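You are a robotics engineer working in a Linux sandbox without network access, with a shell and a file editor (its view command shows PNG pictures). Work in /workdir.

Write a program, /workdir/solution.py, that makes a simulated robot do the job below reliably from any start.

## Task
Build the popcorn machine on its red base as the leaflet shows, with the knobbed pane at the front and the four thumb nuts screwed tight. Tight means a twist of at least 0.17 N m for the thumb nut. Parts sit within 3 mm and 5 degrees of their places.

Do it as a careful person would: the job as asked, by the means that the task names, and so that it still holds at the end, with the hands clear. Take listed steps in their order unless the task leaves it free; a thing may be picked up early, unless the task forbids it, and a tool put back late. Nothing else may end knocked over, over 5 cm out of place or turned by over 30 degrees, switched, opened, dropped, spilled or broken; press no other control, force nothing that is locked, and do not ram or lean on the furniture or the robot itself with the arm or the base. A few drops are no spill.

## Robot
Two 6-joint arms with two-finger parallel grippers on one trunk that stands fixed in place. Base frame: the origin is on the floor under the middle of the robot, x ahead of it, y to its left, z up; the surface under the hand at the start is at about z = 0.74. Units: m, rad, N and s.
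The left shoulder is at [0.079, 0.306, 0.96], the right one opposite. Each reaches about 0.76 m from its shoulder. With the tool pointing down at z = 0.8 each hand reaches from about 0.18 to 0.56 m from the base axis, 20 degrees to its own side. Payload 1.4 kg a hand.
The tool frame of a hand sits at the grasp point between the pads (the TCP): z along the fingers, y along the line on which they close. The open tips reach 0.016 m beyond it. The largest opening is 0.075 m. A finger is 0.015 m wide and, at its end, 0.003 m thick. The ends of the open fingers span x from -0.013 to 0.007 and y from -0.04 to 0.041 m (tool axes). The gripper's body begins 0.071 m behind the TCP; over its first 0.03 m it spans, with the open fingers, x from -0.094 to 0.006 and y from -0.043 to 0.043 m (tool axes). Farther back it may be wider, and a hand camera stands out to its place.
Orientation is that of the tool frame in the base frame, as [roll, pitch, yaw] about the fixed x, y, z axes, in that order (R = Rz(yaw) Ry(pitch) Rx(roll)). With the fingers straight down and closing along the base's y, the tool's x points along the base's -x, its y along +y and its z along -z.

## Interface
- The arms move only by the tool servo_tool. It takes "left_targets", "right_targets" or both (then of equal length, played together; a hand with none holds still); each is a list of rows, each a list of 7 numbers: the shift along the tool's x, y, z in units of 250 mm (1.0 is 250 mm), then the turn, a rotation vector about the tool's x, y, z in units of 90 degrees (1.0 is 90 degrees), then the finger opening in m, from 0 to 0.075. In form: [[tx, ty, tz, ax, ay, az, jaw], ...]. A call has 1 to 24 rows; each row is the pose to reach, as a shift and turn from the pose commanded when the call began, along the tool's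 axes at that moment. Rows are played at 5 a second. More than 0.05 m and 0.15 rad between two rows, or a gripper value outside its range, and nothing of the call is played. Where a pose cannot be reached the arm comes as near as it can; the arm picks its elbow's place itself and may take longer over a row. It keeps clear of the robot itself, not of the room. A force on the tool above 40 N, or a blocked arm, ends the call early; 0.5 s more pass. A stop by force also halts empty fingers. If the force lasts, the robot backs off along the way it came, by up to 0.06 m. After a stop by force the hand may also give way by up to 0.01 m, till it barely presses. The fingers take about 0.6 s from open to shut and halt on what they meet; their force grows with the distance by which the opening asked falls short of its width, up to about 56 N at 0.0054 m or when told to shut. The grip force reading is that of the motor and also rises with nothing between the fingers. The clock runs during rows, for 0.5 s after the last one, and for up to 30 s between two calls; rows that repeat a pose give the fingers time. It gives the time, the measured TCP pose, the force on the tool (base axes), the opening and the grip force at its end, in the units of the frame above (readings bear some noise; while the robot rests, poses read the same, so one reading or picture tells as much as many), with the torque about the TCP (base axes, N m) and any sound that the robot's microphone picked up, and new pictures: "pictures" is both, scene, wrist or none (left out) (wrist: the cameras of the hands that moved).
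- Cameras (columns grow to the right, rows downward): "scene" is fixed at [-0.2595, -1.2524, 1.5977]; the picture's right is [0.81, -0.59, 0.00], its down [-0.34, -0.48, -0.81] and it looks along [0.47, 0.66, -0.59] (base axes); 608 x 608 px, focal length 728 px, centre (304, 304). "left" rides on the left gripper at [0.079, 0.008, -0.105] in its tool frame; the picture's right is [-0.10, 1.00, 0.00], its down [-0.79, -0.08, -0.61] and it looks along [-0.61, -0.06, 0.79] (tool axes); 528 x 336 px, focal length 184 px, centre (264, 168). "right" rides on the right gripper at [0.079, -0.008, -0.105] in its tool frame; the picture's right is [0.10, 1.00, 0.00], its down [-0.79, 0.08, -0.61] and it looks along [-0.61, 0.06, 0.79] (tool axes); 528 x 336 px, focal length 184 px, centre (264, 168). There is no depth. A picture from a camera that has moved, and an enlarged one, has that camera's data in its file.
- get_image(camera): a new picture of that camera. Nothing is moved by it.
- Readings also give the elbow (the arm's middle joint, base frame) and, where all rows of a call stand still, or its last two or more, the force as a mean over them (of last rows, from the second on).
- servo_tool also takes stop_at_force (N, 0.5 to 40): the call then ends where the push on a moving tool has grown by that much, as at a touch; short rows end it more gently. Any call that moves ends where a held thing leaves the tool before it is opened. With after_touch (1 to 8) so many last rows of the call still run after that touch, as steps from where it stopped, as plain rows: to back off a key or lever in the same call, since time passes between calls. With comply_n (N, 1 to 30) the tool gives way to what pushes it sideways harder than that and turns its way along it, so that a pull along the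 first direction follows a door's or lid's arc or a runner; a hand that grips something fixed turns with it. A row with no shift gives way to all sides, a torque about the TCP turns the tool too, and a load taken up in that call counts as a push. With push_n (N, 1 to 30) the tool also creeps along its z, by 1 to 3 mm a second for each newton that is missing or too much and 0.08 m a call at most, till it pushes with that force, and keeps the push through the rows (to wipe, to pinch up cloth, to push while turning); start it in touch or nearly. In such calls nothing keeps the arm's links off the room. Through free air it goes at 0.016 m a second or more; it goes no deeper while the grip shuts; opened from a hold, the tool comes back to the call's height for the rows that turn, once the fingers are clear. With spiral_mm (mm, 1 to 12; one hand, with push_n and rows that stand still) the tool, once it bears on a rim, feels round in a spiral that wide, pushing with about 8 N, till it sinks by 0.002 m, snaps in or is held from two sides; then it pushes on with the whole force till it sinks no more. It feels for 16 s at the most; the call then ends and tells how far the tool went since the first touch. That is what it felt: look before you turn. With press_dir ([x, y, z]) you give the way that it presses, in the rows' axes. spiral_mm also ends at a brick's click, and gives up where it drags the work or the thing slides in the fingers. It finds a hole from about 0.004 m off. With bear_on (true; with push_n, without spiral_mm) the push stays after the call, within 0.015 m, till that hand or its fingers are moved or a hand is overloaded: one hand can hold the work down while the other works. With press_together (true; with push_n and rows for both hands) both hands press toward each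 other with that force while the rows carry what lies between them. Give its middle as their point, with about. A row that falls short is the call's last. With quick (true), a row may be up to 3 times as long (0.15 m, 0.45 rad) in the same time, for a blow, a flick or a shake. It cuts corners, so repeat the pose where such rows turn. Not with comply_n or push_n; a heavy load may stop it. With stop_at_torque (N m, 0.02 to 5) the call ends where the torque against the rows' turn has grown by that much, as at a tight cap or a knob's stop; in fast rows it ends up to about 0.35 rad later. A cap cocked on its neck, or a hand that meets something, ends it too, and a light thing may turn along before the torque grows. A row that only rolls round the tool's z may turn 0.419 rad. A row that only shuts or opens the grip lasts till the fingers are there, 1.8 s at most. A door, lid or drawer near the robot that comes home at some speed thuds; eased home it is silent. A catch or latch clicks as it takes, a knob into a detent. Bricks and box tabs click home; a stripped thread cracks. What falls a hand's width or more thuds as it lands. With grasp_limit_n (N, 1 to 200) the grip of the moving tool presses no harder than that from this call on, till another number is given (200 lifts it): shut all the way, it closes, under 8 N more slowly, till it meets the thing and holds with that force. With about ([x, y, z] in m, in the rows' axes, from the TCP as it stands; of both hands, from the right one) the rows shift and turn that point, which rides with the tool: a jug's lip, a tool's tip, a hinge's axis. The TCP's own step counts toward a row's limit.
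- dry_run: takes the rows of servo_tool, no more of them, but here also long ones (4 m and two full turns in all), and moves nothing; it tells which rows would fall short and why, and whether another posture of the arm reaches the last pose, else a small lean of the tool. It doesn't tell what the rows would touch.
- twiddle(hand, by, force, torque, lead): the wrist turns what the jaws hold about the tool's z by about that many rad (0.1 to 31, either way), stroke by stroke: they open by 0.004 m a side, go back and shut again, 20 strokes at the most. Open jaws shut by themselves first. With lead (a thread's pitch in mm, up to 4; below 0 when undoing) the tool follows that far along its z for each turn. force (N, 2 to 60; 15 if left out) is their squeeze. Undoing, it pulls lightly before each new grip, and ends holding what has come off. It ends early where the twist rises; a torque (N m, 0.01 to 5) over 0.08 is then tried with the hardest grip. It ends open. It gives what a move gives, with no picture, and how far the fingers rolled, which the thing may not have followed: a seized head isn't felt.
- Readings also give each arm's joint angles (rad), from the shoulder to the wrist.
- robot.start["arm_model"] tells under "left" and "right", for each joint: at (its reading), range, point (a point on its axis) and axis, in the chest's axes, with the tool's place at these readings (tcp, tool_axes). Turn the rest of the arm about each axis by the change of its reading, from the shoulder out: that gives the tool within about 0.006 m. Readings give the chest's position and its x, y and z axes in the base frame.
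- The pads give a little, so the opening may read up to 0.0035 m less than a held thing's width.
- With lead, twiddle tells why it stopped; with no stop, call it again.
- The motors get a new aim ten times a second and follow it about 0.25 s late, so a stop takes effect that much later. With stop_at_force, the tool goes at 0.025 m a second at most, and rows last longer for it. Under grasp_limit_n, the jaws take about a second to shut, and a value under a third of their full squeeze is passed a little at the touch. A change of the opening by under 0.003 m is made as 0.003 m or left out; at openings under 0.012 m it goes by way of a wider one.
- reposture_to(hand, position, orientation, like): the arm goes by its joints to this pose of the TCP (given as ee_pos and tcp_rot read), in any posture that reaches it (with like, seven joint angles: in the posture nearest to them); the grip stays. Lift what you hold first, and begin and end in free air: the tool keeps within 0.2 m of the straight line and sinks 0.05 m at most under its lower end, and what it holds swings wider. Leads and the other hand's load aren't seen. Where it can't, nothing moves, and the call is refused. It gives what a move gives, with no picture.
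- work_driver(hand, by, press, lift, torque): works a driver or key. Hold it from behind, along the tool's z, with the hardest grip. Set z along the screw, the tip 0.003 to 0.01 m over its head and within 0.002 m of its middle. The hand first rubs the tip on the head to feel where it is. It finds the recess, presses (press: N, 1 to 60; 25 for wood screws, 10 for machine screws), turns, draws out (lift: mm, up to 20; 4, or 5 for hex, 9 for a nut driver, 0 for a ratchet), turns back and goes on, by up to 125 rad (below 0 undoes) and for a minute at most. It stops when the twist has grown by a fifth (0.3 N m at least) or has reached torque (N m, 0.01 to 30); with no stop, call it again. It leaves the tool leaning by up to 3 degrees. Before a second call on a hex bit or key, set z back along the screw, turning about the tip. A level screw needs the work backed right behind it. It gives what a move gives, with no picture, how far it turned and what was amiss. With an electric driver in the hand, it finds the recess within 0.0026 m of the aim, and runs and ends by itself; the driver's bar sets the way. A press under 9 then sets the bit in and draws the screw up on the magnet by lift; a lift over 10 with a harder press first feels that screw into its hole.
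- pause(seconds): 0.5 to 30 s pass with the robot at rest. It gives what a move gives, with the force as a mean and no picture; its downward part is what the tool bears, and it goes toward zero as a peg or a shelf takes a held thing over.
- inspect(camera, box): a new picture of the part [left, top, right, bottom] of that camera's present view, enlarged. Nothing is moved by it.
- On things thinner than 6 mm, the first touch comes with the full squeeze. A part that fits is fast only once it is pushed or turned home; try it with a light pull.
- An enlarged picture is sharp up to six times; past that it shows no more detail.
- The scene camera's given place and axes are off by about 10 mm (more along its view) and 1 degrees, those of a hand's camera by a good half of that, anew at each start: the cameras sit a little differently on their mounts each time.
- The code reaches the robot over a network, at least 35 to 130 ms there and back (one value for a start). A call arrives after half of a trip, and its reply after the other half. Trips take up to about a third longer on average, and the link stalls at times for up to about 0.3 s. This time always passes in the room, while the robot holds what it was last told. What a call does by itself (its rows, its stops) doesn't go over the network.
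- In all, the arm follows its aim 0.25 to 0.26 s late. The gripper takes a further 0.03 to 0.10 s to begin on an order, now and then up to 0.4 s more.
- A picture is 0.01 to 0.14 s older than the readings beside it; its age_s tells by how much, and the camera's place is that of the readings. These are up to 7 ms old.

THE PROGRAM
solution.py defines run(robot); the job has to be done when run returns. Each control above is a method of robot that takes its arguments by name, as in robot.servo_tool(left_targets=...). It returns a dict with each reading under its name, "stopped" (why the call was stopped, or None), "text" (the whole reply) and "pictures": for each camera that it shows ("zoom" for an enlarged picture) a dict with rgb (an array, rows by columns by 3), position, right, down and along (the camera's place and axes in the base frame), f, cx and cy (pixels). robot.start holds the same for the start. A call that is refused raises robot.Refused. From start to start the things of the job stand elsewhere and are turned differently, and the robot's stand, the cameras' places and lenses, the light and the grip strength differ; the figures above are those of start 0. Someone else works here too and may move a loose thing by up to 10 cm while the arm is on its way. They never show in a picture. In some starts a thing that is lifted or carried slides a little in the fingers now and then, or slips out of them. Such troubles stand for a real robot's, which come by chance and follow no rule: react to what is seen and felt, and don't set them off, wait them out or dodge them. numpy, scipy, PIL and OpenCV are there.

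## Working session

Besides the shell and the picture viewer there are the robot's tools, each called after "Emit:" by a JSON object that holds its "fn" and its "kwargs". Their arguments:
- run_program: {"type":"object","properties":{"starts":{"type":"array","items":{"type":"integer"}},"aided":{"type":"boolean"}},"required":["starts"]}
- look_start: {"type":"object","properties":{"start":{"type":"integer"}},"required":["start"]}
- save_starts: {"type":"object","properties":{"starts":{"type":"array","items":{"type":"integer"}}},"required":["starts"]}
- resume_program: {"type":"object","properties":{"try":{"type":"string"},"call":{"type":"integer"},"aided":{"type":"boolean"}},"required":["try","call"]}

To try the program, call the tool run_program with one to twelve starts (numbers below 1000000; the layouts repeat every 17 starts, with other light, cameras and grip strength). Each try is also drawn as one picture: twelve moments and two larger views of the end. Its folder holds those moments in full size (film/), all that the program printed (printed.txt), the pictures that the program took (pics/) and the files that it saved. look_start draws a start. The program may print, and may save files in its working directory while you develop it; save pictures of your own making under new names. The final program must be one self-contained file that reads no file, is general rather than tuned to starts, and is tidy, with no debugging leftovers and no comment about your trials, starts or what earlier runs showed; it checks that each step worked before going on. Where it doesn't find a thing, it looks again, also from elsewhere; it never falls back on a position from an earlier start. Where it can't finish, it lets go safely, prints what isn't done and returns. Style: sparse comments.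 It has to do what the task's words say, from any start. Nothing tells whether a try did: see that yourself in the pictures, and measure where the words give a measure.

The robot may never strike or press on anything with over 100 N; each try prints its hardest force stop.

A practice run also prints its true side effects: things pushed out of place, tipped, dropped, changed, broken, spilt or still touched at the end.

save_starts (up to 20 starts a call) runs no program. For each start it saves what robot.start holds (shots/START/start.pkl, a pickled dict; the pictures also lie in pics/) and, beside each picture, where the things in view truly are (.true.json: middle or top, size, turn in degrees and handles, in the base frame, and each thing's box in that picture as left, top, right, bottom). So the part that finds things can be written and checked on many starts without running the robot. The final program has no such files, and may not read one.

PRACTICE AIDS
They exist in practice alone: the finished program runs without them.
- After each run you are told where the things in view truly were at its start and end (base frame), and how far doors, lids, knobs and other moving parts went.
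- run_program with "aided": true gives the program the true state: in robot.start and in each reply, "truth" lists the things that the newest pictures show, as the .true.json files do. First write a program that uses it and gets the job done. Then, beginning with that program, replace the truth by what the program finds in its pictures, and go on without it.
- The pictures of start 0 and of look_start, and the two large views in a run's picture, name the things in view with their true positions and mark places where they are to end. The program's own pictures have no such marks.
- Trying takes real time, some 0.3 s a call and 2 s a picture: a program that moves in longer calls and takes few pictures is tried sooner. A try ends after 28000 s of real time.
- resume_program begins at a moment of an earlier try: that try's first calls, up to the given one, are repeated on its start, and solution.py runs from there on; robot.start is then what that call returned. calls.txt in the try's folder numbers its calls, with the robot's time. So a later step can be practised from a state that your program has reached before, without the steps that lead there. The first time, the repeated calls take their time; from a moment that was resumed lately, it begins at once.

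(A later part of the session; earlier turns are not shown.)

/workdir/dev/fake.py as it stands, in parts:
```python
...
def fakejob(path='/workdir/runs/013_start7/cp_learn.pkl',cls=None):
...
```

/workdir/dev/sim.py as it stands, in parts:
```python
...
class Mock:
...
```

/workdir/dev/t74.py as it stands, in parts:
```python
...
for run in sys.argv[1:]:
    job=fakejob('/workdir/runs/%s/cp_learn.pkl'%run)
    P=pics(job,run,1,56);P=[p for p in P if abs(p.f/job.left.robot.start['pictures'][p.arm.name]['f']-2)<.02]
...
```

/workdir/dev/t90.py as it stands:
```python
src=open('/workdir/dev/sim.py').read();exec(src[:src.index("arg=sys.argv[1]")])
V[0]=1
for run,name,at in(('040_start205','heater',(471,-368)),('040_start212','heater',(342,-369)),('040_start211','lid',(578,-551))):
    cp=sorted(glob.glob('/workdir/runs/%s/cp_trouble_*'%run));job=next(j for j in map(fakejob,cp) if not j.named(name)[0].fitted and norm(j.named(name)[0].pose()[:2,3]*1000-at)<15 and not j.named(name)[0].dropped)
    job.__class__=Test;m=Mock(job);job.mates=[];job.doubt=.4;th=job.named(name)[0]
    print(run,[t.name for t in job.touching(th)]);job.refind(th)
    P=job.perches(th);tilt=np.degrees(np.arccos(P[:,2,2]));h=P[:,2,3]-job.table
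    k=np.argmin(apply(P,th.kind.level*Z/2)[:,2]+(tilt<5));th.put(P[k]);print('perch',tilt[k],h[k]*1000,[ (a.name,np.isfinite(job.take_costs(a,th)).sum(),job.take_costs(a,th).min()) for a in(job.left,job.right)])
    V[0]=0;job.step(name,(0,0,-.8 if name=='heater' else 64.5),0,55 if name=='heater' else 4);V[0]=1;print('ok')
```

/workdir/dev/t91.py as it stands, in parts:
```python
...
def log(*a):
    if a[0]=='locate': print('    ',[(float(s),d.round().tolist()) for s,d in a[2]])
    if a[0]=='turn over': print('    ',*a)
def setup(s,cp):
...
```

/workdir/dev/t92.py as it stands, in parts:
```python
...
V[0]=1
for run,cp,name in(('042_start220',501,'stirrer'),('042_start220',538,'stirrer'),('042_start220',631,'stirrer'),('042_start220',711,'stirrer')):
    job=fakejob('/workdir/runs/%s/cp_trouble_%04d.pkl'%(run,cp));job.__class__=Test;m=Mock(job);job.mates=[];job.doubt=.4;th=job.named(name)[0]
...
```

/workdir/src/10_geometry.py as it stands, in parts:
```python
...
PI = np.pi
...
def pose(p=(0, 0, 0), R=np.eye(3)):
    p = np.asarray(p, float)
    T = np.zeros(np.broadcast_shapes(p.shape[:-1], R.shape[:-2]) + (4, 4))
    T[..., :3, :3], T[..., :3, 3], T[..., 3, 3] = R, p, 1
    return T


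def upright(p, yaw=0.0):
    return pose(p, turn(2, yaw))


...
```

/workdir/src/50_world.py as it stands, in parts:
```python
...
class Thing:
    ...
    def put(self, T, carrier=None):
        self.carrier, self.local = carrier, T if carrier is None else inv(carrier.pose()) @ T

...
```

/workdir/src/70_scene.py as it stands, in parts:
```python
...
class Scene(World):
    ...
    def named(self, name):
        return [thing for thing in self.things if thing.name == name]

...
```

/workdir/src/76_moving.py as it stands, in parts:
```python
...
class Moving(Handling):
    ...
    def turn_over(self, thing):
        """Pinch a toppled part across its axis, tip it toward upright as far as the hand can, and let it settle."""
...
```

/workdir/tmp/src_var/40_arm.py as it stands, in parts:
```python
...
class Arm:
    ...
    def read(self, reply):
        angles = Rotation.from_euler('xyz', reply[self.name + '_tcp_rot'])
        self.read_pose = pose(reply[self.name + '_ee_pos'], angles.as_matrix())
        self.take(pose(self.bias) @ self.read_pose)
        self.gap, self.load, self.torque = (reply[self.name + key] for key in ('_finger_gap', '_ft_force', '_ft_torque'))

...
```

```bash
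cd /workdir && cat > dev/t93.py <<'E'
src=open('/workdir/dev/sim.py').read();exec(src[:src.index("arg=sys.argv[1]")])
rng=np.random.default_rng(1)
for run in('042_start220','042_start205','042_start211'):
  for name,f in(('nut',1),('nut',0),('cup',2),('cup',0),('cup',1),('heater',0)):
    job=fakejob('/workdir/runs/%s/cp_learn.pkl'%run);job.__class__=Test;m=Mock(job);job.mates=[];job.doubt=.2;th=job.named(name)[0]
    th.put(upright((*th.pose()[:2,3],job.table),rng.uniform(-PI,PI))@th.kind.falls[f]);out=[]
    def fall(T):
        a=T[:3,2];F=min(th.kind.falls,key=lambda F:abs(np.arccos(F[2,2].clip(-1,1))-np.arccos(T[2,2].clip(-1,1)))-.3*(F[2,2]>-.9));return upright((*T[:2,3],job.table),np.arctan2(a[1],a[0])+PI/2)@F
    _l=log;log=lambda *a:out.append('%s %s: %d>%d'%(a[1][0],a[2],a[3],a[4])) if a[0]=='turn over' else None
    for k in range(5):
        try: job.turn_over(th)
        except Trouble as t: out.append(str(t));job.doubt+=.2;continue
        if th.pose()[2,2]>.7: out.append('upright');break
        th.put(fall(th.pose()))
    log=_l;print(run,name,f,out,flush=True)
E
(python dev/t93.py > tmp/t93.txt 2>&1 &) ; python dev/t90.py 2>&1 | tail -20 | cut -c1-160; python dev/t91.py 2>&1 | cut -c1-200; sleep 30; cat tmp/t93.txt
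```

```text
    view right 0.2 -0.28 0.0 0.0
    locate stirrer [(np.float64(0.09), array([275.8, 145.4,   1.5])), (np.float64(0.47), array([258.3, 150.6,  22.3]))]
    heap stirrer [ 294.6 -343.4  737.6] 0.999151749831894
    view right 0.17 -0.05 0.0 0.0
    locate heater [(np.float64(0.05), array([-22.8, -74.6,  -7.2])), (np.float64(0.14), array([-26.8, -60.2,  16.7]))]
    heap heater [ 341.1 -367.7  746.7] 0.996680526485982
perch 11.459155902616434 4.828201537551147 [('left', np.int64(0), np.float64(inf)), ('right', np.int64(96), np.float64(0.3260193271903459))]
    direct heater 0.65
ok
040_start211 ['roof']
    view right 0.27 0.54 0.12 0.0
    view right 0.2 0.58 0.26 0.0
    locate roof [(np.float64(0.08), array([131.8, 240.6,  -1.3]))]
    heap roof [ 620.5 -589.1  740.3] 0.9999771057183746
    view right 0.17 0.59 0.25 0.0
    locate lid [(np.float64(0.16), array([ -88.1, -121.4,   -6.8]))]
    heap lid [ 587.2 -557.1  746. ] 0.9940757530940169
perch 11.459155902616434 13.94249647203527 [('left', np.int64(0), np.float64(inf)), ('right', np.int64(11), np.float64(0.8083030151561952))]
    direct lid 1.18
ok
/workdir/src/76_moving.py:165: RuntimeWarning: invalid value encountered in arccos
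  log('turn over', plan[0].name, round(cost, 2), *np.degrees(np.arccos([T[2, 2], plan[2][2, 2], -(T @ plan[1])[2, 2], -(plan[2] @ plan[1])[2, 2]])).round(), plan[2][:3, 3] * 1000)
     [(0.09, [121.0, 458.0, -1.0]), (0.35, [2.0, 19.0, 21.0])]
212 [(321, 'right'), (328, 'left')] 0.35 -0.37 2.8s
     [(0.09, [-0.0, 14.0, -0.0]), (0.53, [2.0, 21.0, 19.0])]
212 [(335, 'right')] 0.53 -0.39 2.7s
     turn over right 6.07 113.0 31.0 44.0 38.0 [ 268.8 -549.2  753.6]
     turn over right 6.07 113.0 32.0 44.0 38.0 [ 252.6 -600.1  757.1]
     turn over right 6.02 113.0 31.0 44.0 38.0 [ 278.  -469.8  754.5]
     [(0.09, [14.0, -29.0, 4.0]), (0.54, [16.0, 4.0, 27.0])]
219 [(192, 'right'), (199, 'left')] 0.54 0.01 3.8s
     [(0.07, [47.0, 37.0, -0.0]), (0.38, [-3.0, 10.0, 26.0])]
219 [(206, 'right')] 0.38 0.0 2.2s
     turn over right 4.91 90.0 23.0 20.0 47.0 [ 272.8 -690.6  751.7]
     turn over right 4.88 90.0 24.0 20.0 47.0 [ 268.3 -700.6  752.1]
     turn over right 4.86 90.0 23.0 20.0 47.0 [ 263.4 -680.9  751.7]
     [(0.19, [-0.0, -3.0, 4.0]), (0.49, [13.0, 2.0, 25.0])]
220 [(197, 'right'), (204, 'left')] 0.49 0.09 3.4s
     [(0.12, [5.0, -4.0, 1.0]), (0.27, [-11.0, -8.0, 25.0])]
220 [(215, 'right')] 0.27 0.05 2.3s
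     turn over right 7.23 87.0 40.0 nan 47.0 [ 286.5 -601.2  759.2]
     turn over right 7.26 87.0 40.0 nan 47.0 [ 275.7 -579.   759.2]
     turn over right 7.3 87.0 40.0 nan 47.0 [ 282.3 -581.4  759.2]
042_start220 nut 1 ['r 10.97: 180>98', 'r 6.53: 90>33', 'upright']
042_start220 nut 0 ['l 7.99: 90>43', 'upright']
042_start220 cup 2 ['l 10.95: 180>117', 'r 5.17: 107>25', 'upright']
042_start220 cup 0 ['r 5.06: 67>20', 'upright']
042_start220 cup 1 ['r 10.58: 107>103', 'r 5.11: 107>25', 'upright']
042_start220 heater 0 ['r 5.08: 90>21', 'upright']
042_start205 nut 1 ['r 11.24: 180>117', 'r 5.76: 90>23', 'upright']
042_start205 nut 0 ['r 5.53: 90>24', 'upright']
042_start205 cup 2 ['l 11.21: 180>113', 'r 5.74: 107>25', 'upright']
042_start205 cup 0 ['r 5.67: 67>23', 'upright']
042_start205 cup 1 ['l 11.04: 107>101', 'r 5.72: 107>26', 'upright']
042_start205 heater 0 ['r 5.39: 90>18', 'upright']
042_start211 nut 1 ['r 11.04: 180>113', 'r 5.61: 90>24', 'upright']
042_start211 nut 0 ['r 11.55: 90>119', 'r 5.72: 90>21', 'upright']
042_start211 cup 2 ['l 10.99: 180>113', 'r 5.63: 107>25', 'upright']
042_start211 cup 0 ['r 5.38: 67>19', 'upright']
042_start211 cup 1 ['l 5.71: 107>25', 'upright']
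042_start211 heater 0 ['r 5.43: 90>16', 'upright']
```

```bash
cd /workdir && (for k in 16 1 5 13 9 6 11 10; do echo $k; done | OMP_NUM_THREADS=1 OPENBLAS_NUM_THREADS=1 timeout 560 xargs -P2 -I{} sh -c 'python dev/sim.py {} > tmp/sim_{}.txt 2>&1'); for k in 16 1 5 13 9 6 11 10; do echo "== $k: $(grep -c '^[0-9]' tmp/sim_$k.txt) steps"; grep "relay roof\|TROUBLE\|FAILED\|Error" tmp/sim_$k.txt | cut -c1-130; done
```

```text
== 16: 14 steps
ValueError: min() iterable argument is empty
== 1: 14 steps
ValueError: min() iterable argument is empty
== 5: 14 steps
    relay roof right 2.35 [ 414.9 -624.6  740. ] [  0. -10.  27.] [ 0.5  0.  -0.9]
ValueError: min() iterable argument is empty
== 13: 14 steps
    relay roof right 2.31 [ 388.8 -629.9  740. ] [  0. -10.  27.] [-0.5  0.  -0.9]
ValueError: min() iterable argument is empty
== 9: 14 steps
    relay roof right 2.36 [ 406.  -602.4  740. ] [  0. -10.  27.] [ 0.5  0.  -0.9]
ValueError: min() iterable argument is empty
== 6: 14 steps
    relay roof right 2.58 [ 386.5 -650.8  740. ] [  0. -10.  27.] [ 0.3  0.  -0.9]
ValueError: min() iterable argument is empty
== 11: 14 steps
    relay roof right 2.48 [ 524.3 -169.4  740. ] [  0. -10.  27.] [ 0.6  0.  -0.8]
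ValueError: min() iterable argument is empty
== 10: 14 steps
ValueError: min() iterable argument is empty
```

```bash
cd /workdir && rm -rf runs/04[12]*/fits runs/042*/pics runs/041_start2{05,11,14,15,16,17,18,21,22}/pics; python dev/sim.py 041_start212/cp_learn.pkl 0 | grep -v "^   " | tr '\n' ';'; python final.py; cp solution.py tmp/final_043.py; cp -r src src_bak19; wc solution.py; grep -n "log(\|shot(\|seen(\|Spy\|probe(\|open(" solution.py; python -c "import solution"; python -m pyflakes solution.py 2>&1 | head; head -40 solution.py; du -sh /workdir
```

```text
0 pan cpu 2 sim 43 pics 16 calls 23;1 heater cpu 2 sim 40 pics 16 calls 20;2 pot cpu 2 sim 38 pics 16 calls 20;3 stirrer cpu 2 sim 39 pics 16 calls 20;4 lid cpu 2 sim 36 pics 16 calls 19;5 post cpu 2 sim 59 pics 16 calls 26;6 post cpu 3 sim 81 pics 20 calls 42;7 post cpu 5 sim 97 pics 20 calls 46;8 post cpu 4 sim 92 pics 20 calls 44;9 narrow pane cpu 4 sim 65 pics 21 calls 32;10 narrow pane cpu 1 sim 66 pics 21 calls 32;11 wide pane cpu 4 sim 99 pics 22 calls 50;12 knobbed pane cpu 2 sim 63 pics 21 calls 31;13 roof cpu 1 sim 48 pics 16 calls 24;14 nut cpu 2 sim 110 pics 20 calls 50;15 nut cpu 2 sim 117 pics 20 calls 54;16 nut cpu 2 sim 119 pics 20 calls 55;17 nut cpu 2 sim 121 pics 20 calls 54;18 cup cpu 2 sim 47 pics 16 calls 24;19 sign cpu 1 sim 53 pics 21 calls 27;lines 2468 longest 157
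dev names ['seen']
unused defs []
unused globals []
unused attributes []
  2468  15712 126863 solution.py
606:    r, g, b = np.moveaxis(np.log(picture.sample(pixels) / picture.arm.grey + 0.03), -1, 0)
python3.13: No module named pyflakes
"""Builds the popcorn machine with two arms, guided by the hand cameras.

The parts are found by fitting edge models to the pictures. The right arm fits each part by sight and feel;
the left arm watches, and passes on what the right cannot reach.
"""
import functools
import itertools

import cv2
import numpy as np
from scipy.linalg import block_diag
from scipy.optimize import least_squares
from scipy.spatial.distance import cdist
from scipy.spatial.transform import Rotation

MM = 1e-3
PI = np.pi
X, Y, Z = np.eye(3)
CORNERS = np.array([(1, 1), (-1, 1), (-1, -1), (1, -1)])
norm = np.linalg.norm


class Trouble(Exception):
    """A step did not work; the caller may try again."""


class Lost(Trouble):
    """A thing is not where it was thought to be."""

    def __init__(self, thing, sign='is not where it was'):
        super().__init__('the %s %s' % (thing.name, sign))
        self.thing = thing


# ---------------------------------------------------------------- poses

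def turn(axis, angle):
    angle = np.asarray(angle, float)
    i, j = (axis + 1) % 3, (axis + 2) % 3
    R = np.zeros(angle.shape + (3, 3))
3.7G	/workdir
```

```bash
cd /workdir && du -sh runs/* | sort -h | tail -8; rm -rf runs/041*/pics; du -sh /workdir; df -h /workdir | tail -1
```

```text
79M	runs/040_start210
97M	runs/036_start66
100M	runs/040_start205
105M	runs/040_start211
125M	runs/041_start212
132M	runs/040_start212
156M	runs/041_start219
239M	runs/041_start220
3.4G	/workdir
/dev/vda        252G  4.8G   77G   6% /
```

Emit:
{"fn": "run_program", "kwargs": {"starts": [112,113,114,115,116,117,118,119,120,121,122,123]}}

```text
start 112: the program ran to its end; ended at 2806 s after 1969 calls; force stops 0; side effects: none; picture: runs/043_start112/film.png
truly, at the start (base frame, m): popcorn machine base middle [0.474, -0.117, 0.792], turned -91.0 degrees; steel pan middle [0.339, -0.581, 0.75], turned -117.0 degrees; heater ring middle [0.296, -0.354, 0.751], turned 156.0 degrees; popping pot middle [0.575, -0.336, 0.764], turned -34.0 degrees; brass stirrer middle [0.653, -0.116, 0.757], turned 52.0 degrees; popping pot lid middle [0.441, -0.345, 0.755], turned -83.0 degrees; corner post middle [0.39, 0.255, 0.833], turned -90.0 degrees; corner post middle [0.45, 0.255, 0.833], turned -90.0 degrees; corner post middle [0.51, 0.255, 0.833], turned -90.0 degrees; corner post middle [0.57, 0.255, 0.833], turned -90.0 degrees; wide pane middle [0.58, 0.1, 0.809], turned -90.0 degrees; narrow pane middle [0.53, 0.1, 0.809], turned -90.0 degrees; narrow pane middle [0.48, 0.1, 0.809], turned -90.0 degrees; serving pane middle [0.424, 0.1, 0.809], turned -90.0 degrees; machine roof middle [0.577, -0.572, 0.754], turned 104.0 degrees; popcorn sign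 middle [0.38, 0.1, 0.784], turned -90.0 degrees
truly, at the end (base frame, m): popcorn machine base middle [0.42, -0.358, 0.792], turned -144.0 degrees; steel pan middle [0.422, -0.359, 0.796], turned 36.0 degrees; heater ring middle [0.422, -0.36, 0.8], turned 172.0 degrees; popping pot middle [0.422, -0.36, 0.835], turned -66.0 degrees; popping pot lid middle [0.423, -0.361, 0.868], turned -122.0 degrees; corner post middle [0.524, -0.365, 0.849], turned 126.0 degrees; corner post middle [0.447, -0.261, 0.849], turned -143.0 degrees; corner post middle [0.396, -0.46, 0.849], turned 126.0 degrees; corner post middle [0.494, 0.254, 0.778], turned -89.0 degrees; wide pane middle [0.58, 0.1, 0.809], turned -90.0 degrees; narrow pane middle [0.53, 0.1, 0.809], turned -90.0 degrees; narrow pane middle [0.48, 0.1, 0.809], turned -90.0 degrees; serving pane middle [0.424, 0.1, 0.809], turned -90.0 degrees; machine roof middle [0.417, -0.688, 0.754], turned 123.0 degrees; popcorn sign middle [0.38, 0.1, 0.784], turned -90.0 degrees; kernel cup middle [0.328, -0.152, 0.761], turned 28.0 degrees
Setback: the lid is not where it was
Setback: the roof is not where it was
Setback: the post is not where it was
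Setback: the post was not found again
Setback: the post was not found again
Setback: the post was not found again
Setback: the post was not found again
Setback: the post was not found again
Setback: the post was not found again
Setback: the post was not found again
Setback: the post was not found again
Setback: the post was not found again
Setback: the post was not found again
Setback: the post was not found again
Stopped: the post was not found again
Not done: sign, knobbed pane, narrow pane, narrow pane, wide pane, post, roof, cup, nut, nut, nut, nut

start 113: the program ran to its end; ended at 4440 s after 2875 calls; force stops 0; side effects: none; picture: runs/043_start113/film.png
truly, at the start (base frame, m): popcorn machine base middle [0.514, -0.107, 0.792], turned -93.0 degrees; steel pan middle [0.381, -0.529, 0.75], turned 104.0 degrees; heater ring middle [0.369, -0.36, 0.751], turned 92.0 degrees; popping pot middle [0.635, -0.365, 0.764], turned -20.0 degrees; brass stirrer middle [0.359, -0.25, 0.757], turned -88.0 degrees; popping pot lid middle [0.464, -0.371, 0.755], turned 84.0 degrees; corner post middle [0.44, 0.255, 0.833], turned -90.0 degrees; corner post middle [0.5, 0.255, 0.833], turned -90.0 degrees; corner post middle [0.56, 0.255, 0.833], turned -90.0 degrees; corner post middle [0.62, 0.255, 0.833], turned -90.0 degrees; wide pane middle [0.63, 0.1, 0.809], turned -90.0 degrees; narrow pane middle [0.58, 0.1, 0.809], turned -90.0 degrees; narrow pane middle [0.53, 0.1, 0.809], turned -90.0 degrees; serving pane middle [0.474, 0.1, 0.809], turned -90.0 degrees; machine roof middle [0.584, -0.548, 0.754], turned 0.0 degrees; popcorn sign middle [0.43, 0.1, 0.784], turned -90.0 degrees
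truly, at the end (base frame, m): popcorn machine base middle [0.394, -0.413, 0.792], turned -57.0 degrees; steel pan middle [0.396, -0.411, 0.796], turned -57.0 degrees; popping pot middle [0.397, -0.411, 0.835], turned 38.0 degrees; popping pot lid middle [0.397, -0.412, 0.868], turned 162.0 degrees; corner post middle [0.495, -0.443, 0.849], turned 122.0 degrees; corner post middle [0.386, -0.513, 0.849], turned 123.0 degrees; corner post middle [0.408, -0.309, 0.849], turned -148.0 degrees; corner post middle [0.299, -0.379, 0.849], turned 122.0 degrees; wide pane middle [0.451, -0.375, 0.854], turned 123.0 degrees; narrow pane middle [0.354, -0.344, 0.854], turned -147.0 degrees; narrow pane middle [0.441, -0.478, 0.854], turned -147.0 degrees; serving pane middle [0.337, -0.449, 0.854], turned -57.0 degrees; machine roof middle [0.398, -0.411, 0.934], turned -57.0 degrees; popcorn sign middle [0.39, -0.416, 0.964], turned -57.0 degrees; kernel cup middle [0.43, -0.391, 0.931], turned -46.0 degrees; thumb nut middle [0.299, -0.379, 0.936], turned -4.0 degrees
Setback: the pan is not where it was
Setback: the right arm is held back
Setback: the sign is not where it was
Setback: the sign did not go in
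Setback: the sign did not go in
Setback: the right arm is held back
Setback: the right arm is held back
Setback: the sign did not go in
Setback: the sign could not be held over its place
Setback: the right arm is held back
Setback: the sign could not be held over its place
Setback: the right arm is held back
The popcorn machine is built.

start 114: the program ran to its end; ended at 3502 s after 2028 calls; force stops 0; side effects: none; picture: runs/043_start114/film.png
truly, at the start (base frame, m): popcorn machine base middle [0.577, -0.175, 0.792], turned -75.0 degrees; steel pan middle [0.387, -0.547, 0.75], turned -127.0 degrees; heater ring middle [0.366, -0.096, 0.751], turned 161.0 degrees; popping pot middle [0.642, -0.387, 0.764], turned -58.0 degrees; brass stirrer middle [0.348, -0.388, 0.757], turned -27.0 degrees; popping pot lid middle [0.45, -0.371, 0.755], turned -91.0 degrees; corner post middle [0.44, 0.205, 0.833], turned -90.0 degrees; corner post middle [0.5, 0.205, 0.833], turned -90.0 degrees; corner post middle [0.56, 0.205, 0.833], turned -90.0 degrees; corner post middle [0.62, 0.205, 0.833], turned -90.0 degrees; wide pane middle [0.63, 0.05, 0.809], turned -90.0 degrees; narrow pane middle [0.58, 0.05, 0.809], turned -90.0 degrees; narrow pane middle [0.53, 0.05, 0.809], turned -90.0 degrees; serving pane middle [0.474, 0.05, 0.809], turned -90.0 degrees; machine roof middle [0.6, -0.586, 0.754], turned 10.0 degrees; popcorn sign middle [0.43, 0.05, 0.784], turned -90.0 degrees
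truly, at the end (base frame, m): popcorn machine base middle [0.403, -0.431, 0.792], turned -63.0 degrees; steel pan middle [0.405, -0.429, 0.796], turned -63.0 degrees; heater ring middle [0.406, -0.429, 0.8], turned 159.0 degrees; popping pot middle [0.406, -0.429, 0.835], turned -34.0 degrees; popping pot lid middle [0.405, -0.43, 0.868], turned -66.0 degrees; corner post middle [0.5, -0.471, 0.849], turned 116.0 degrees; corner post middle [0.384, -0.53, 0.849], turned 116.0 degrees; corner post middle [0.427, -0.329, 0.849], turned -154.0 degrees; corner post middle [0.312, -0.388, 0.849], turned 116.0 degrees; wide pane middle [0.464, -0.4, 0.854], turned 117.0 degrees; narrow pane middle [0.37, -0.358, 0.854], turned -153.0 degrees; narrow pane middle [0.442, -0.501, 0.854], turned -153.0 degrees; serving pane middle [0.343, -0.462, 0.854], turned -63.0 degrees; machine roof middle [0.406, -0.43, 0.934], turned -63.0 degrees; popcorn sign middle [0.396, -0.435, 0.964], turned -63.0 degrees; kernel cup middle [0.438, -0.413, 0.931], turned 24.0 degrees
Looking again: the heater was not found
Setback: the pan is not where it was
The popcorn machine is built.

start 115: the program ran to its end; ended at 2479 s after 1587 calls; force stops 0; side effects: none; picture: runs/043_start115/film.png
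truly, at the start (base frame, m): popcorn machine base middle [0.544, -0.102, 0.792], turned 9.0 degrees; steel pan middle [0.312, -0.499, 0.75], turned -50.0 degrees; heater ring middle [0.32, -0.176, 0.751], turned -118.0 degrees; popping pot middle [0.605, -0.274, 0.764], turned 96.0 degrees; brass stirrer middle [0.307, -0.302, 0.757], turned 28.0 degrees; popping pot lid middle [0.479, -0.295, 0.755], turned -94.0 degrees; corner post middle [0.39, 0.255, 0.833], turned -90.0 degrees; corner post middle [0.45, 0.255, 0.833], turned -90.0 degrees; corner post middle [0.51, 0.255, 0.833], turned -90.0 degrees; corner post middle [0.57, 0.255, 0.833], turned -90.0 degrees; wide pane middle [0.58, 0.1, 0.809], turned -90.0 degrees; narrow pane middle [0.53, 0.1, 0.809], turned -90.0 degrees; narrow pane middle [0.48, 0.1, 0.809], turned -90.0 degrees; serving pane middle [0.424, 0.1, 0.809], turned -90.0 degrees; machine roof middle [0.54, -0.525, 0.754], turned 133.0 degrees; popcorn sign middle [0.38, 0.1, 0.784], turned -90.0 degrees
truly, at the end (base frame, m): popcorn machine base middle [0.415, -0.333, 0.792], turned 40.0 degrees; steel pan middle [0.413, -0.33, 0.796], turned 41.0 degrees; heater ring middle [0.413, -0.33, 0.8], turned -109.0 degrees; popping pot middle [0.413, -0.33, 0.835], turned 142.0 degrees; brass stirrer middle [0.408, -0.324, 0.832], turned 129.0 degrees; popping pot lid middle [0.412, -0.329, 0.868], turned -41.0 degrees; corner post middle [0.517, -0.328, 0.849], turned -140.0 degrees; corner post middle [0.432, -0.229, 0.849], turned -140.0 degrees; corner post middle [0.395, -0.432, 0.849], turned 131.0 degrees; corner post middle [0.311, -0.333, 0.849], turned 130.0 degrees; wide pane middle [0.371, -0.281, 0.854], turned -139.0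 degrees; narrow pane middle [0.352, -0.382, 0.854], turned 130.0 degrees; narrow pane middle [0.474, -0.278, 0.854], turned 130.0 degrees; serving pane middle [0.459, -0.385, 0.854], turned 40.0 degrees; machine roof middle [0.457, -0.586, 0.754], turned -96.0 degrees; popcorn sign middle [0.38, 0.1, 0.784], turned -90.0 degrees
Setback: the stirrer is not where it was
Setback: the narrow pane does not sit right
Setback: the right arm is held back
Setback: the roof did not go in
Setback: the right arm is held back
Setback: the right arm is held back
Setback: the right arm is held back
Setback: the right arm is held back
Setback: the right arm is held back
Setback: the right arm is held back
Setback: the right arm is held back
Setback: the right arm is held back
Setback: the right arm is held back
Setback: the right arm is held back
Stopped: the right arm is held back
Setback: the roof is not where it was
Not done: sign, roof, cup, nut, nut, nut, nut

start 116: the program ran to its end; ended at 2785 s after 1656 calls; force stops 0; side effects: none; picture: runs/043_start116/film.png
truly, at the start (base frame, m): popcorn machine base middle [0.514, -0.173, 0.792], turned -75.0 degrees; steel pan middle [0.334, -0.637, 0.75], turned -73.0 degrees; heater ring middle [0.309, -0.462, 0.751], turned -2.0 degrees; popping pot middle [0.547, -0.381, 0.764], turned -88.0 degrees; brass stirrer middle [0.317, -0.126, 0.757], turned -84.0 degrees; popping pot lid middle [0.339, -0.335, 0.755], turned -86.0 degrees; corner post middle [0.39, 0.205, 0.833], turned -90.0 degrees; corner post middle [0.45, 0.205, 0.833], turned -90.0 degrees; corner post middle [0.51, 0.205, 0.833], turned -90.0 degrees; corner post middle [0.57, 0.205, 0.833], turned -90.0 degrees; wide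 pane middle [0.58, 0.05, 0.809], turned -90.0 degrees; narrow pane middle [0.53, 0.05, 0.809], turned -90.0 degrees; narrow pane middle [0.48, 0.05, 0.809], turned -90.0 degrees; serving pane middle [0.424, 0.05, 0.809], turned -90.0 degrees; machine roof middle [0.541, -0.587, 0.754], turned -165.0 degrees; popcorn sign middle [0.38, 0.05, 0.784], turned -90.0 degrees
truly, at the end (base frame, m): popcorn machine base middle [0.427, -0.355, 0.792], turned -148.0 degrees; steel pan middle [0.429, -0.356, 0.796], turned -148.0 degrees; heater ring middle [0.428, -0.357, 0.8], turned -27.0 degrees; popping pot middle [0.429, -0.357, 0.835], turned -148.0 degrees; popping pot lid middle [0.43, -0.358, 0.868], turned -129.0 degrees; corner post middle [0.53, -0.371, 0.849], turned -150.0 degrees; corner post middle [0.462, -0.26, 0.849], turned -150.0 degrees; corner post middle [0.394, -0.455, 0.849], turned 120.0 degrees; corner post middle [0.327, -0.344, 0.849], turned -149.0 degrees; wide pane middle [0.463, -0.413, 0.854], turned -148.0 degrees; narrow pane middle [0.361, -0.4, 0.854], turned 122.0 degrees; narrow pane middle [0.496, -0.315, 0.854], turned 122.0 degrees; serving pane middle [0.392, -0.297, 0.854], turned -148.0 degrees; machine roof middle [0.429, -0.358, 0.934], turned -148.0 degrees; popcorn sign middle [0.424, -0.349, 0.964], turned -148.0 degrees; kernel cup middle [0.448, -0.387, 0.931], turned -63.0 degrees
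The popcorn machine is built.

start 117: the program ran to its end; ended at 2839 s after 1672 calls; force stops 0; side effects: none; picture: runs/043_start117/film.png
truly, at the start (base frame, m): popcorn machine base middle [0.467, -0.21, 0.792], turned -98.0 degrees; steel pan middle [0.313, -0.636, 0.75], turned -149.0 degrees; heater ring middle [0.289, -0.413, 0.751], turned 112.0 degrees; popping pot middle [0.569, -0.392, 0.764], turned -72.0 degrees; brass stirrer middle [0.312, -0.162, 0.757], turned -98.0 degrees; popping pot lid middle [0.427, -0.428, 0.755], turned -56.0 degrees; corner post middle [0.39, 0.155, 0.833], turned -90.0 degrees; corner post middle [0.45, 0.155, 0.833], turned -90.0 degrees; corner post middle [0.51, 0.155, 0.833], turned -90.0 degrees; corner post middle [0.57, 0.155, 0.833], turned -90.0 degrees; wide pane middle [0.58, 0.0, 0.809], turned -90.0 degrees; narrow pane middle [0.53, 0.0, 0.809], turned -90.0 degrees; narrow pane middle [0.48, 0.0, 0.809], turned -90.0 degrees; serving pane middle [0.424, 0.0, 0.809], turned -90.0 degrees; machine roof middle [0.512, -0.616, 0.754], turned -92.0 degrees; popcorn sign middle [0.38, 0.0, 0.784], turned -90.0 degrees
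truly, at the end (base frame, m): popcorn machine base middle [0.424, -0.293, 0.792], turned -136.0 degrees; steel pan middle [0.426, -0.293, 0.796], turned -136.0 degrees; popping pot middle [0.426, -0.295, 0.835], turned -93.0 degrees; brass stirrer middle [0.418, -0.298, 0.832], turned -164.0 degrees; popping pot lid middle [0.427, -0.296, 0.868], turned -74.0 degrees; corner post middle [0.528, -0.285, 0.849], turned -136.0 degrees; corner post middle [0.438, -0.193, 0.849], turned -136.0 degrees; corner post middle [0.413, -0.397, 0.849], turned -137.0 degrees; corner post middle [0.323, -0.304, 0.849], turned -136.0 degrees; wide pane middle [0.471, -0.341, 0.854], turned -136.0 degrees; narrow pane middle [0.368, -0.351, 0.854], turned 135.0 degrees; narrow pane middle [0.483, -0.239, 0.854], turned 134.0 degrees; serving pane middle [0.376, -0.244, 0.854], turned -136.0 degrees; machine roof middle [0.426, -0.295, 0.934], turned -136.0 degrees; popcorn sign middle [0.419, -0.288, 0.964], turned -136.0 degrees; kernel cup middle [0.453, -0.321, 0.931], turned -31.0 degrees
Setback: the left arm was stopped on its way
The popcorn machine is built.

start 118: the program ran to its end; ended at 3646 s after 2170 calls; force stops 0; side effects: none; picture: runs/043_start118/film.png
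truly, at the start (base frame, m): popcorn machine base middle [0.477, -0.03, 0.792], turned -90.0 degrees; steel pan middle [0.33, -0.478, 0.75], turned -21.0 degrees; heater ring middle [0.305, -0.109, 0.751], turned -96.0 degrees; popping pot middle [0.649, 0.01, 0.764], turned 24.0 degrees; brass stirrer middle [0.446, -0.325, 0.757], turned -82.0 degrees; popping pot lid middle [0.434, -0.218, 0.755], turned -84.0 degrees; corner post middle [0.39, 0.355, 0.833], turned -90.0 degrees; corner post middle [0.45, 0.355, 0.833], turned -90.0 degrees; corner post middle [0.51, 0.355, 0.833], turned -90.0 degrees; corner post middle [0.57, 0.355, 0.833], turned -90.0 degrees; wide pane middle [0.58, 0.2, 0.809], turned -90.0 degrees; narrow pane middle [0.53, 0.2, 0.809], turned -90.0 degrees; narrow pane middle [0.48, 0.2, 0.809], turned -90.0 degrees; serving pane middle [0.424, 0.2, 0.809], turned -90.0 degrees; machine roof middle [0.541, -0.481, 0.754], turned -13.0 degrees; popcorn sign middle [0.38, 0.2, 0.784], turned -90.0 degrees
truly, at the end (base frame, m): popcorn machine base middle [0.337, -0.432, 0.792], turned -71.0 degrees; steel pan middle [0.339, -0.43, 0.796], turned 109.0 degrees; popping pot middle [0.34, -0.432, 0.835], turned -12.0 degrees; popping pot lid middle [0.339, -0.431, 0.868], turned -124.0 degrees; corner post middle [0.428, -0.485, 0.849], turned 108.0 degrees; corner post middle [0.305, -0.528, 0.849], turned 108.0 degrees; corner post middle [0.375, -0.335, 0.849], turned -161.0 degrees; corner post middle [0.252, -0.377, 0.849], turned -162.0 degrees; wide pane middle [0.401, -0.41, 0.854], turned 109.0 degrees; narrow pane middle [0.314, -0.356, 0.854], turned -161.0 degrees; narrow pane middle [0.367, -0.507, 0.854], turned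 -160.0 degrees; serving pane middle [0.273, -0.455, 0.854], turned -71.0 degrees; machine roof middle [0.341, -0.432, 0.934], turned -70.0 degrees; popcorn sign middle [0.331, -0.436, 0.964], turned -70.0 degrees; kernel cup middle [0.373, -0.419, 0.931], turned -157.0 degrees; thumb nut middle [0.252, -0.377, 0.936], turned 136.0 degrees
The popcorn machine is built.

start 119: the program ran to its end; ended at 3149 s after 1915 calls; force stops 0; side effects: none; picture: runs/043_start119/film.png
truly, at the start (base frame, m): popcorn machine base middle [0.471, -0.227, 0.792], turned -89.0 degrees; steel pan middle [0.291, -0.678, 0.75], turned 122.0 degrees; heater ring middle [0.269, -0.346, 0.751], turned -139.0 degrees; popping pot middle [0.661, -0.219, 0.764], turned -75.0 degrees; brass stirrer middle [0.539, -0.409, 0.757], turned -62.0 degrees; popping pot lid middle [0.398, -0.419, 0.755], turned -101.0 degrees; corner post middle [0.34, 0.155, 0.833], turned -90.0 degrees; corner post middle [0.4, 0.155, 0.833], turned -90.0 degrees; corner post middle [0.46, 0.155, 0.833], turned -90.0 degrees; corner post middle [0.52, 0.155, 0.833], turned -90.0 degrees; wide pane middle [0.53, 0.0, 0.809], turned -90.0 degrees; narrow pane middle [0.48, 0.0, 0.809], turned -90.0 degrees; narrow pane middle [0.43, 0.0, 0.809], turned -90.0 degrees; serving pane middle [0.374, 0.0, 0.809], turned -90.0 degrees; machine roof middle [0.492, -0.61, 0.754], turned -95.0 degrees; popcorn sign middle [0.33, 0.0, 0.784], turned -90.0 degrees
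truly, at the end (base frame, m): popcorn machine base middle [0.406, -0.35, 0.792], turned -143.0 degrees; steel pan middle [0.408, -0.353, 0.796], turned -143.0 degrees; heater ring middle [0.409, -0.353, 0.8], turned -120.0 degrees; popping pot middle [0.409, -0.353, 0.835], turned 154.0 degrees; popping pot lid middle [0.409, -0.354, 0.868], turned -126.0 degrees; corner post middle [0.511, -0.357, 0.849], turned -145.0 degrees; corner post middle [0.434, -0.253, 0.849], turned -144.0 degrees; corner post middle [0.383, -0.452, 0.849], turned -145.0 degrees; corner post middle [0.305, -0.348, 0.849], turned 125.0 degrees; wide pane middle [0.447, -0.404, 0.854], turned -143.0 degrees; narrow pane middle [0.344, -0.4, 0.854], turned 127.0 degrees; narrow pane middle [0.472, -0.305, 0.854], turned 127.0 degrees; serving pane middle [0.366, -0.295, 0.854], turned -143.0 degrees; machine roof middle [0.409, -0.352, 0.934], turned -143.0 degrees; popcorn sign middle [0.403, -0.344, 0.964], turned -144.0 degrees; kernel cup middle [0.432, -0.382, 0.931], turned 118.0 degrees
Setback: the wide pane did not go in
Setback: the wide pane did not go in
The popcorn machine is built.

start 120: the program ran to its end; ended at 773 s after 571 calls; force stops 0; side effects: none; picture: runs/043_start120/film.png
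truly, at the start (base frame, m): popcorn machine base middle [0.485, -0.112, 0.792], turned 149.0 degrees; steel pan middle [0.335, -0.521, 0.75], turned 7.0 degrees; heater ring middle [0.303, -0.344, 0.751], turned -150.0 degrees; popping pot middle [0.589, -0.314, 0.764], turned -160.0 degrees; brass stirrer middle [0.299, -0.143, 0.757], turned -88.0 degrees; popping pot lid middle [0.442, -0.314, 0.755], turned -61.0 degrees; corner post middle [0.39, 0.255, 0.833], turned -90.0 degrees; corner post middle [0.45, 0.255, 0.833], turned -90.0 degrees; corner post middle [0.51, 0.255, 0.833], turned -90.0 degrees; corner post middle [0.57, 0.255, 0.833], turned -90.0 degrees; wide pane middle [0.58, 0.1, 0.809], turned -90.0 degrees; narrow pane middle [0.53, 0.1, 0.809], turned -90.0 degrees; narrow pane middle [0.48, 0.1, 0.809], turned -90.0 degrees; serving pane middle [0.424, 0.1, 0.809], turned -90.0 degrees; machine roof middle [0.552, -0.49, 0.754], turned -174.0 degrees; popcorn sign middle [0.38, 0.1, 0.784], turned -90.0 degrees
truly, at the end (base frame, m): popcorn machine base middle [0.394, -0.148, 0.792], turned 160.0 degrees; steel pan middle [0.394, -0.152, 0.796], turned -20.0 degrees; heater ring middle [0.394, -0.151, 0.8], turned -106.0 degrees; popping pot middle [0.393, -0.152, 0.835], turned -131.0 degrees; brass stirrer middle [0.391, -0.16, 0.832], turned -106.0 degrees; popping pot lid middle [0.392, -0.152, 0.868], turned -21.0 degrees; corner post middle [0.491, -0.117, 0.849], turned 161.0 degrees; corner post middle [0.446, -0.239, 0.849], turned 70.0 degrees; corner post middle [0.51, 0.255, 0.833], turned -90.0 degrees; corner post middle [0.57, 0.255, 0.833], turned -90.0 degrees; wide pane middle [0.58, 0.1, 0.809], turned -90.0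 degrees; narrow pane middle [0.53, 0.1, 0.809], turned -90.0 degrees; narrow pane middle [0.48, 0.1, 0.809], turned -90.0 degrees; serving pane middle [0.424, 0.1, 0.809], turned -90.0 degrees; machine roof middle [0.552, -0.49, 0.754], turned -174.0 degrees; popcorn sign middle [0.38, 0.1, 0.784], turned -90.0 degrees
Setback: the right arm was stopped on its way
Setback: the right arm was stopped on its way
Setback: the right arm was stopped on its way
Setback: the right arm was stopped on its way
Setback: the right arm was stopped on its way
Setback: the right arm was stopped on its way
Setback: the right arm was stopped on its way
Setback: the right arm was stopped on its way
Setback: the right arm was stopped on its way
Setback: the right arm was stopped on its way
Setback: the right arm was stopped on its way
Setback: the right arm was stopped on its way
Stopped: the right arm was stopped on its way
Setback: the right arm was stopped on its way
Setback: the right arm was stopped on its way
Setback: the right arm was stopped on its way
Setback: the right arm was stopped on its way
Setback: the right arm was stopped on its way
Setback: the right arm was stopped on its way
Setback: the right arm was stopped on its way
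Setback: the right arm was stopped on its way
Setback: the right arm was stopped on its way
Setback: the right arm was stopped on its way
Setback: the right arm was stopped on its way
Setback: the right arm was stopped on its way
While withdrawing: the right arm was stopped on its way
Not done: sign, knobbed pane, narrow pane, narrow pane, wide pane, post, post, roof, cup, nut, nut, nut, nut

start 121: the program ran to its end; ended at 2741 s after 1629 calls; force stops 0; side effects: none; picture: runs/043_start121/film.png
truly, at the start (base frame, m): popcorn machine base middle [0.422, -0.211, 0.792], turned -91.0 degrees; steel pan middle [0.286, -0.591, 0.75], turned -84.0 degrees; heater ring middle [0.267, -0.468, 0.751], turned -114.0 degrees; popping pot middle [0.552, -0.384, 0.764], turned -71.0 degrees; brass stirrer middle [0.255, -0.311, 0.757], turned -132.0 degrees; popping pot lid middle [0.401, -0.384, 0.755], turned -96.0 degrees; corner post middle [0.34, 0.155, 0.833], turned -90.0 degrees; corner post middle [0.4, 0.155, 0.833], turned -90.0 degrees; corner post middle [0.46, 0.155, 0.833], turned -90.0 degrees; corner post middle [0.52, 0.155, 0.833], turned -90.0 degrees; wide pane middle [0.53, 0.0, 0.809], turned -90.0 degrees; narrow pane middle [0.48, 0.0, 0.809], turned -90.0 degrees; narrow pane middle [0.43, 0.0, 0.809], turned -90.0 degrees; serving pane middle [0.374, 0.0, 0.809], turned -90.0 degrees; machine roof middle [0.491, -0.642, 0.754], turned 146.0 degrees; popcorn sign middle [0.33, 0.0, 0.784], turned -90.0 degrees
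truly, at the end (base frame, m): popcorn machine base middle [0.399, -0.346, 0.792], turned -144.0 degrees; steel pan middle [0.401, -0.347, 0.796], turned 36.0 degrees; popping pot middle [0.401, -0.348, 0.835], turned -103.0 degrees; popping pot lid middle [0.402, -0.349, 0.868], turned -121.0 degrees; corner post middle [0.503, -0.354, 0.849], turned -146.0 degrees; corner post middle [0.427, -0.249, 0.849], turned -146.0 degrees; corner post middle [0.374, -0.448, 0.849], turned -146.0 degrees; corner post middle [0.298, -0.342, 0.849], turned 125.0 degrees; wide pane middle [0.438, -0.401, 0.854], turned -144.0 degrees; narrow pane middle [0.336, -0.395, 0.854], turned 126.0 degrees; narrow pane middle [0.465, -0.301, 0.854], turned 126.0 degrees; serving pane middle [0.359, -0.29, 0.854], turned -144.0 degrees; machine roof middle [0.401, -0.349, 0.934], turned -144.0 degrees; popcorn sign middle [0.395, -0.341, 0.964], turned -144.0 degrees; kernel cup middle [0.422, -0.377, 0.931], turned -90.0 degrees; thumb nut middle [0.374, -0.448, 0.936], turned -50.0 degrees
Setback: the roof is not where it was
The popcorn machine is built.

start 122: the program ran to its end; ended at 2821 s after 1648 calls; force stops 0; side effects: none; picture: runs/043_start122/film.png
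truly, at the start (base frame, m): popcorn machine base middle [0.391, -0.186, 0.792], turned -86.0 degrees; steel pan middle [0.285, -0.609, 0.75], turned -4.0 degrees; heater ring middle [0.268, -0.445, 0.751], turned -123.0 degrees; popping pot middle [0.573, -0.282, 0.764], turned -110.0 degrees; brass stirrer middle [0.234, -0.349, 0.757], turned 13.0 degrees; popping pot lid middle [0.375, -0.355, 0.755], turned -90.0 degrees; corner post middle [0.34, 0.205, 0.833], turned -90.0 degrees; corner post middle [0.4, 0.205, 0.833], turned -90.0 degrees; corner post middle [0.46, 0.205, 0.833], turned -90.0 degrees; corner post middle [0.52, 0.205, 0.833], turned -90.0 degrees; wide pane middle [0.53, 0.05, 0.809], turned -90.0 degrees; narrow pane middle [0.48, 0.05, 0.809], turned -90.0 degrees; narrow pane middle [0.43, 0.05, 0.809], turned -90.0 degrees; serving pane middle [0.374, 0.05, 0.809], turned -90.0 degrees; machine roof middle [0.502, -0.547, 0.754], turned 65.0 degrees; popcorn sign middle [0.33, 0.05, 0.784], turned -90.0 degrees
truly, at the end (base frame, m): popcorn machine base middle [0.381, -0.288, 0.792], turned -127.0 degrees; steel pan middle [0.383, -0.289, 0.796], turned 53.0 degrees; heater ring middle [0.383, -0.289, 0.8], turned -87.0 degrees; popping pot middle [0.384, -0.289, 0.835], turned -139.0 degrees; popping pot lid middle [0.384, -0.29, 0.868], turned -98.0 degrees; corner post middle [0.483, -0.265, 0.849], turned 142.0 degrees; corner post middle [0.387, -0.393, 0.849], turned 143.0 degrees; corner post middle [0.38, -0.187, 0.849], turned -127.0 degrees; corner post middle [0.283, -0.315, 0.849], turned 142.0 degrees; wide pane middle [0.435, -0.329, 0.854], turned -127.0 degrees; narrow pane middle [0.335, -0.354, 0.854],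 turned 143.0 degrees; narrow pane middle [0.432, -0.226, 0.854], turned 143.0 degrees; serving pane middle [0.326, -0.248, 0.854], turned -127.0 degrees; machine roof middle [0.383, -0.291, 0.934], turned -126.0 degrees; popcorn sign middle [0.375, -0.285, 0.964], turned -127.0 degrees; kernel cup middle [0.409, -0.313, 0.931], turned -22.0 degrees
Setback: the heater did not go in
The popcorn machine is built.

start 123: the program ran to its end; ended at 2930 s after 1641 calls; force stops 0; side effects: none; picture: runs/043_start123/film.png
truly, at the start (base frame, m): popcorn machine base middle [0.503, -0.163, 0.792], turned -96.0 degrees; steel pan middle [0.323, -0.629, 0.75], turned -106.0 degrees; heater ring middle [0.371, -0.458, 0.751], turned 147.0 degrees; popping pot middle [0.591, -0.363, 0.764], turned 174.0 degrees; brass stirrer middle [0.31, -0.366, 0.757], turned -7.0 degrees; popping pot lid middle [0.448, -0.352, 0.755], turned -86.0 degrees; corner post middle [0.39, 0.205, 0.833], turned -90.0 degrees; corner post middle [0.45, 0.205, 0.833], turned -90.0 degrees; corner post middle [0.51, 0.205, 0.833], turned -90.0 degrees; corner post middle [0.57, 0.205, 0.833], turned -90.0 degrees; wide pane middle [0.58, 0.05, 0.809], turned -90.0 degrees; narrow pane middle [0.53, 0.05, 0.809], turned -90.0 degrees; narrow pane middle [0.48, 0.05, 0.809], turned -90.0 degrees; serving pane middle [0.424, 0.05, 0.809], turned -90.0 degrees; machine roof middle [0.512, -0.578, 0.754], turned 88.0 degrees; popcorn sign middle [0.38, 0.05, 0.784], turned -90.0 degrees
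truly, at the end (base frame, m): popcorn machine base middle [0.406, -0.202, 0.792], turned -117.0 degrees; steel pan middle [0.41, -0.203, 0.796], turned 63.0 degrees; popping pot middle [0.409, -0.202, 0.835], turned 166.0 degrees; corner post middle [0.503, -0.161, 0.849], turned -118.0 degrees; corner post middle [0.386, -0.102, 0.849], turned -118.0 degrees; corner post middle [0.431, -0.304, 0.849], turned 152.0 degrees; corner post middle [0.315, -0.246, 0.849], turned 62.0 degrees; wide pane middle [0.467, -0.232, 0.854], turned -117.0 degrees; narrow pane middle [0.373, -0.274, 0.854], turned 154.0 degrees; narrow pane middle [0.444, -0.131, 0.854], turned 154.0 degrees; serving pane middle [0.345, -0.17, 0.854], turned -117.0 degrees; machine roof middle [0.408, -0.203, 0.934], turned -116.0 degrees; popcorn sign middle [0.4, -0.198, 0.964], turned -117.0 degrees; kernel cup middle [0.44, -0.22, 0.931], turned 59.0 degrees; thumb nut middle [0.431, -0.304, 0.936], turned -42.0 degrees; thumb nut middle [0.503, -0.161, 0.936], turned -15.0 degrees
Setback: the roof is not where it was
The popcorn machine is built.
```

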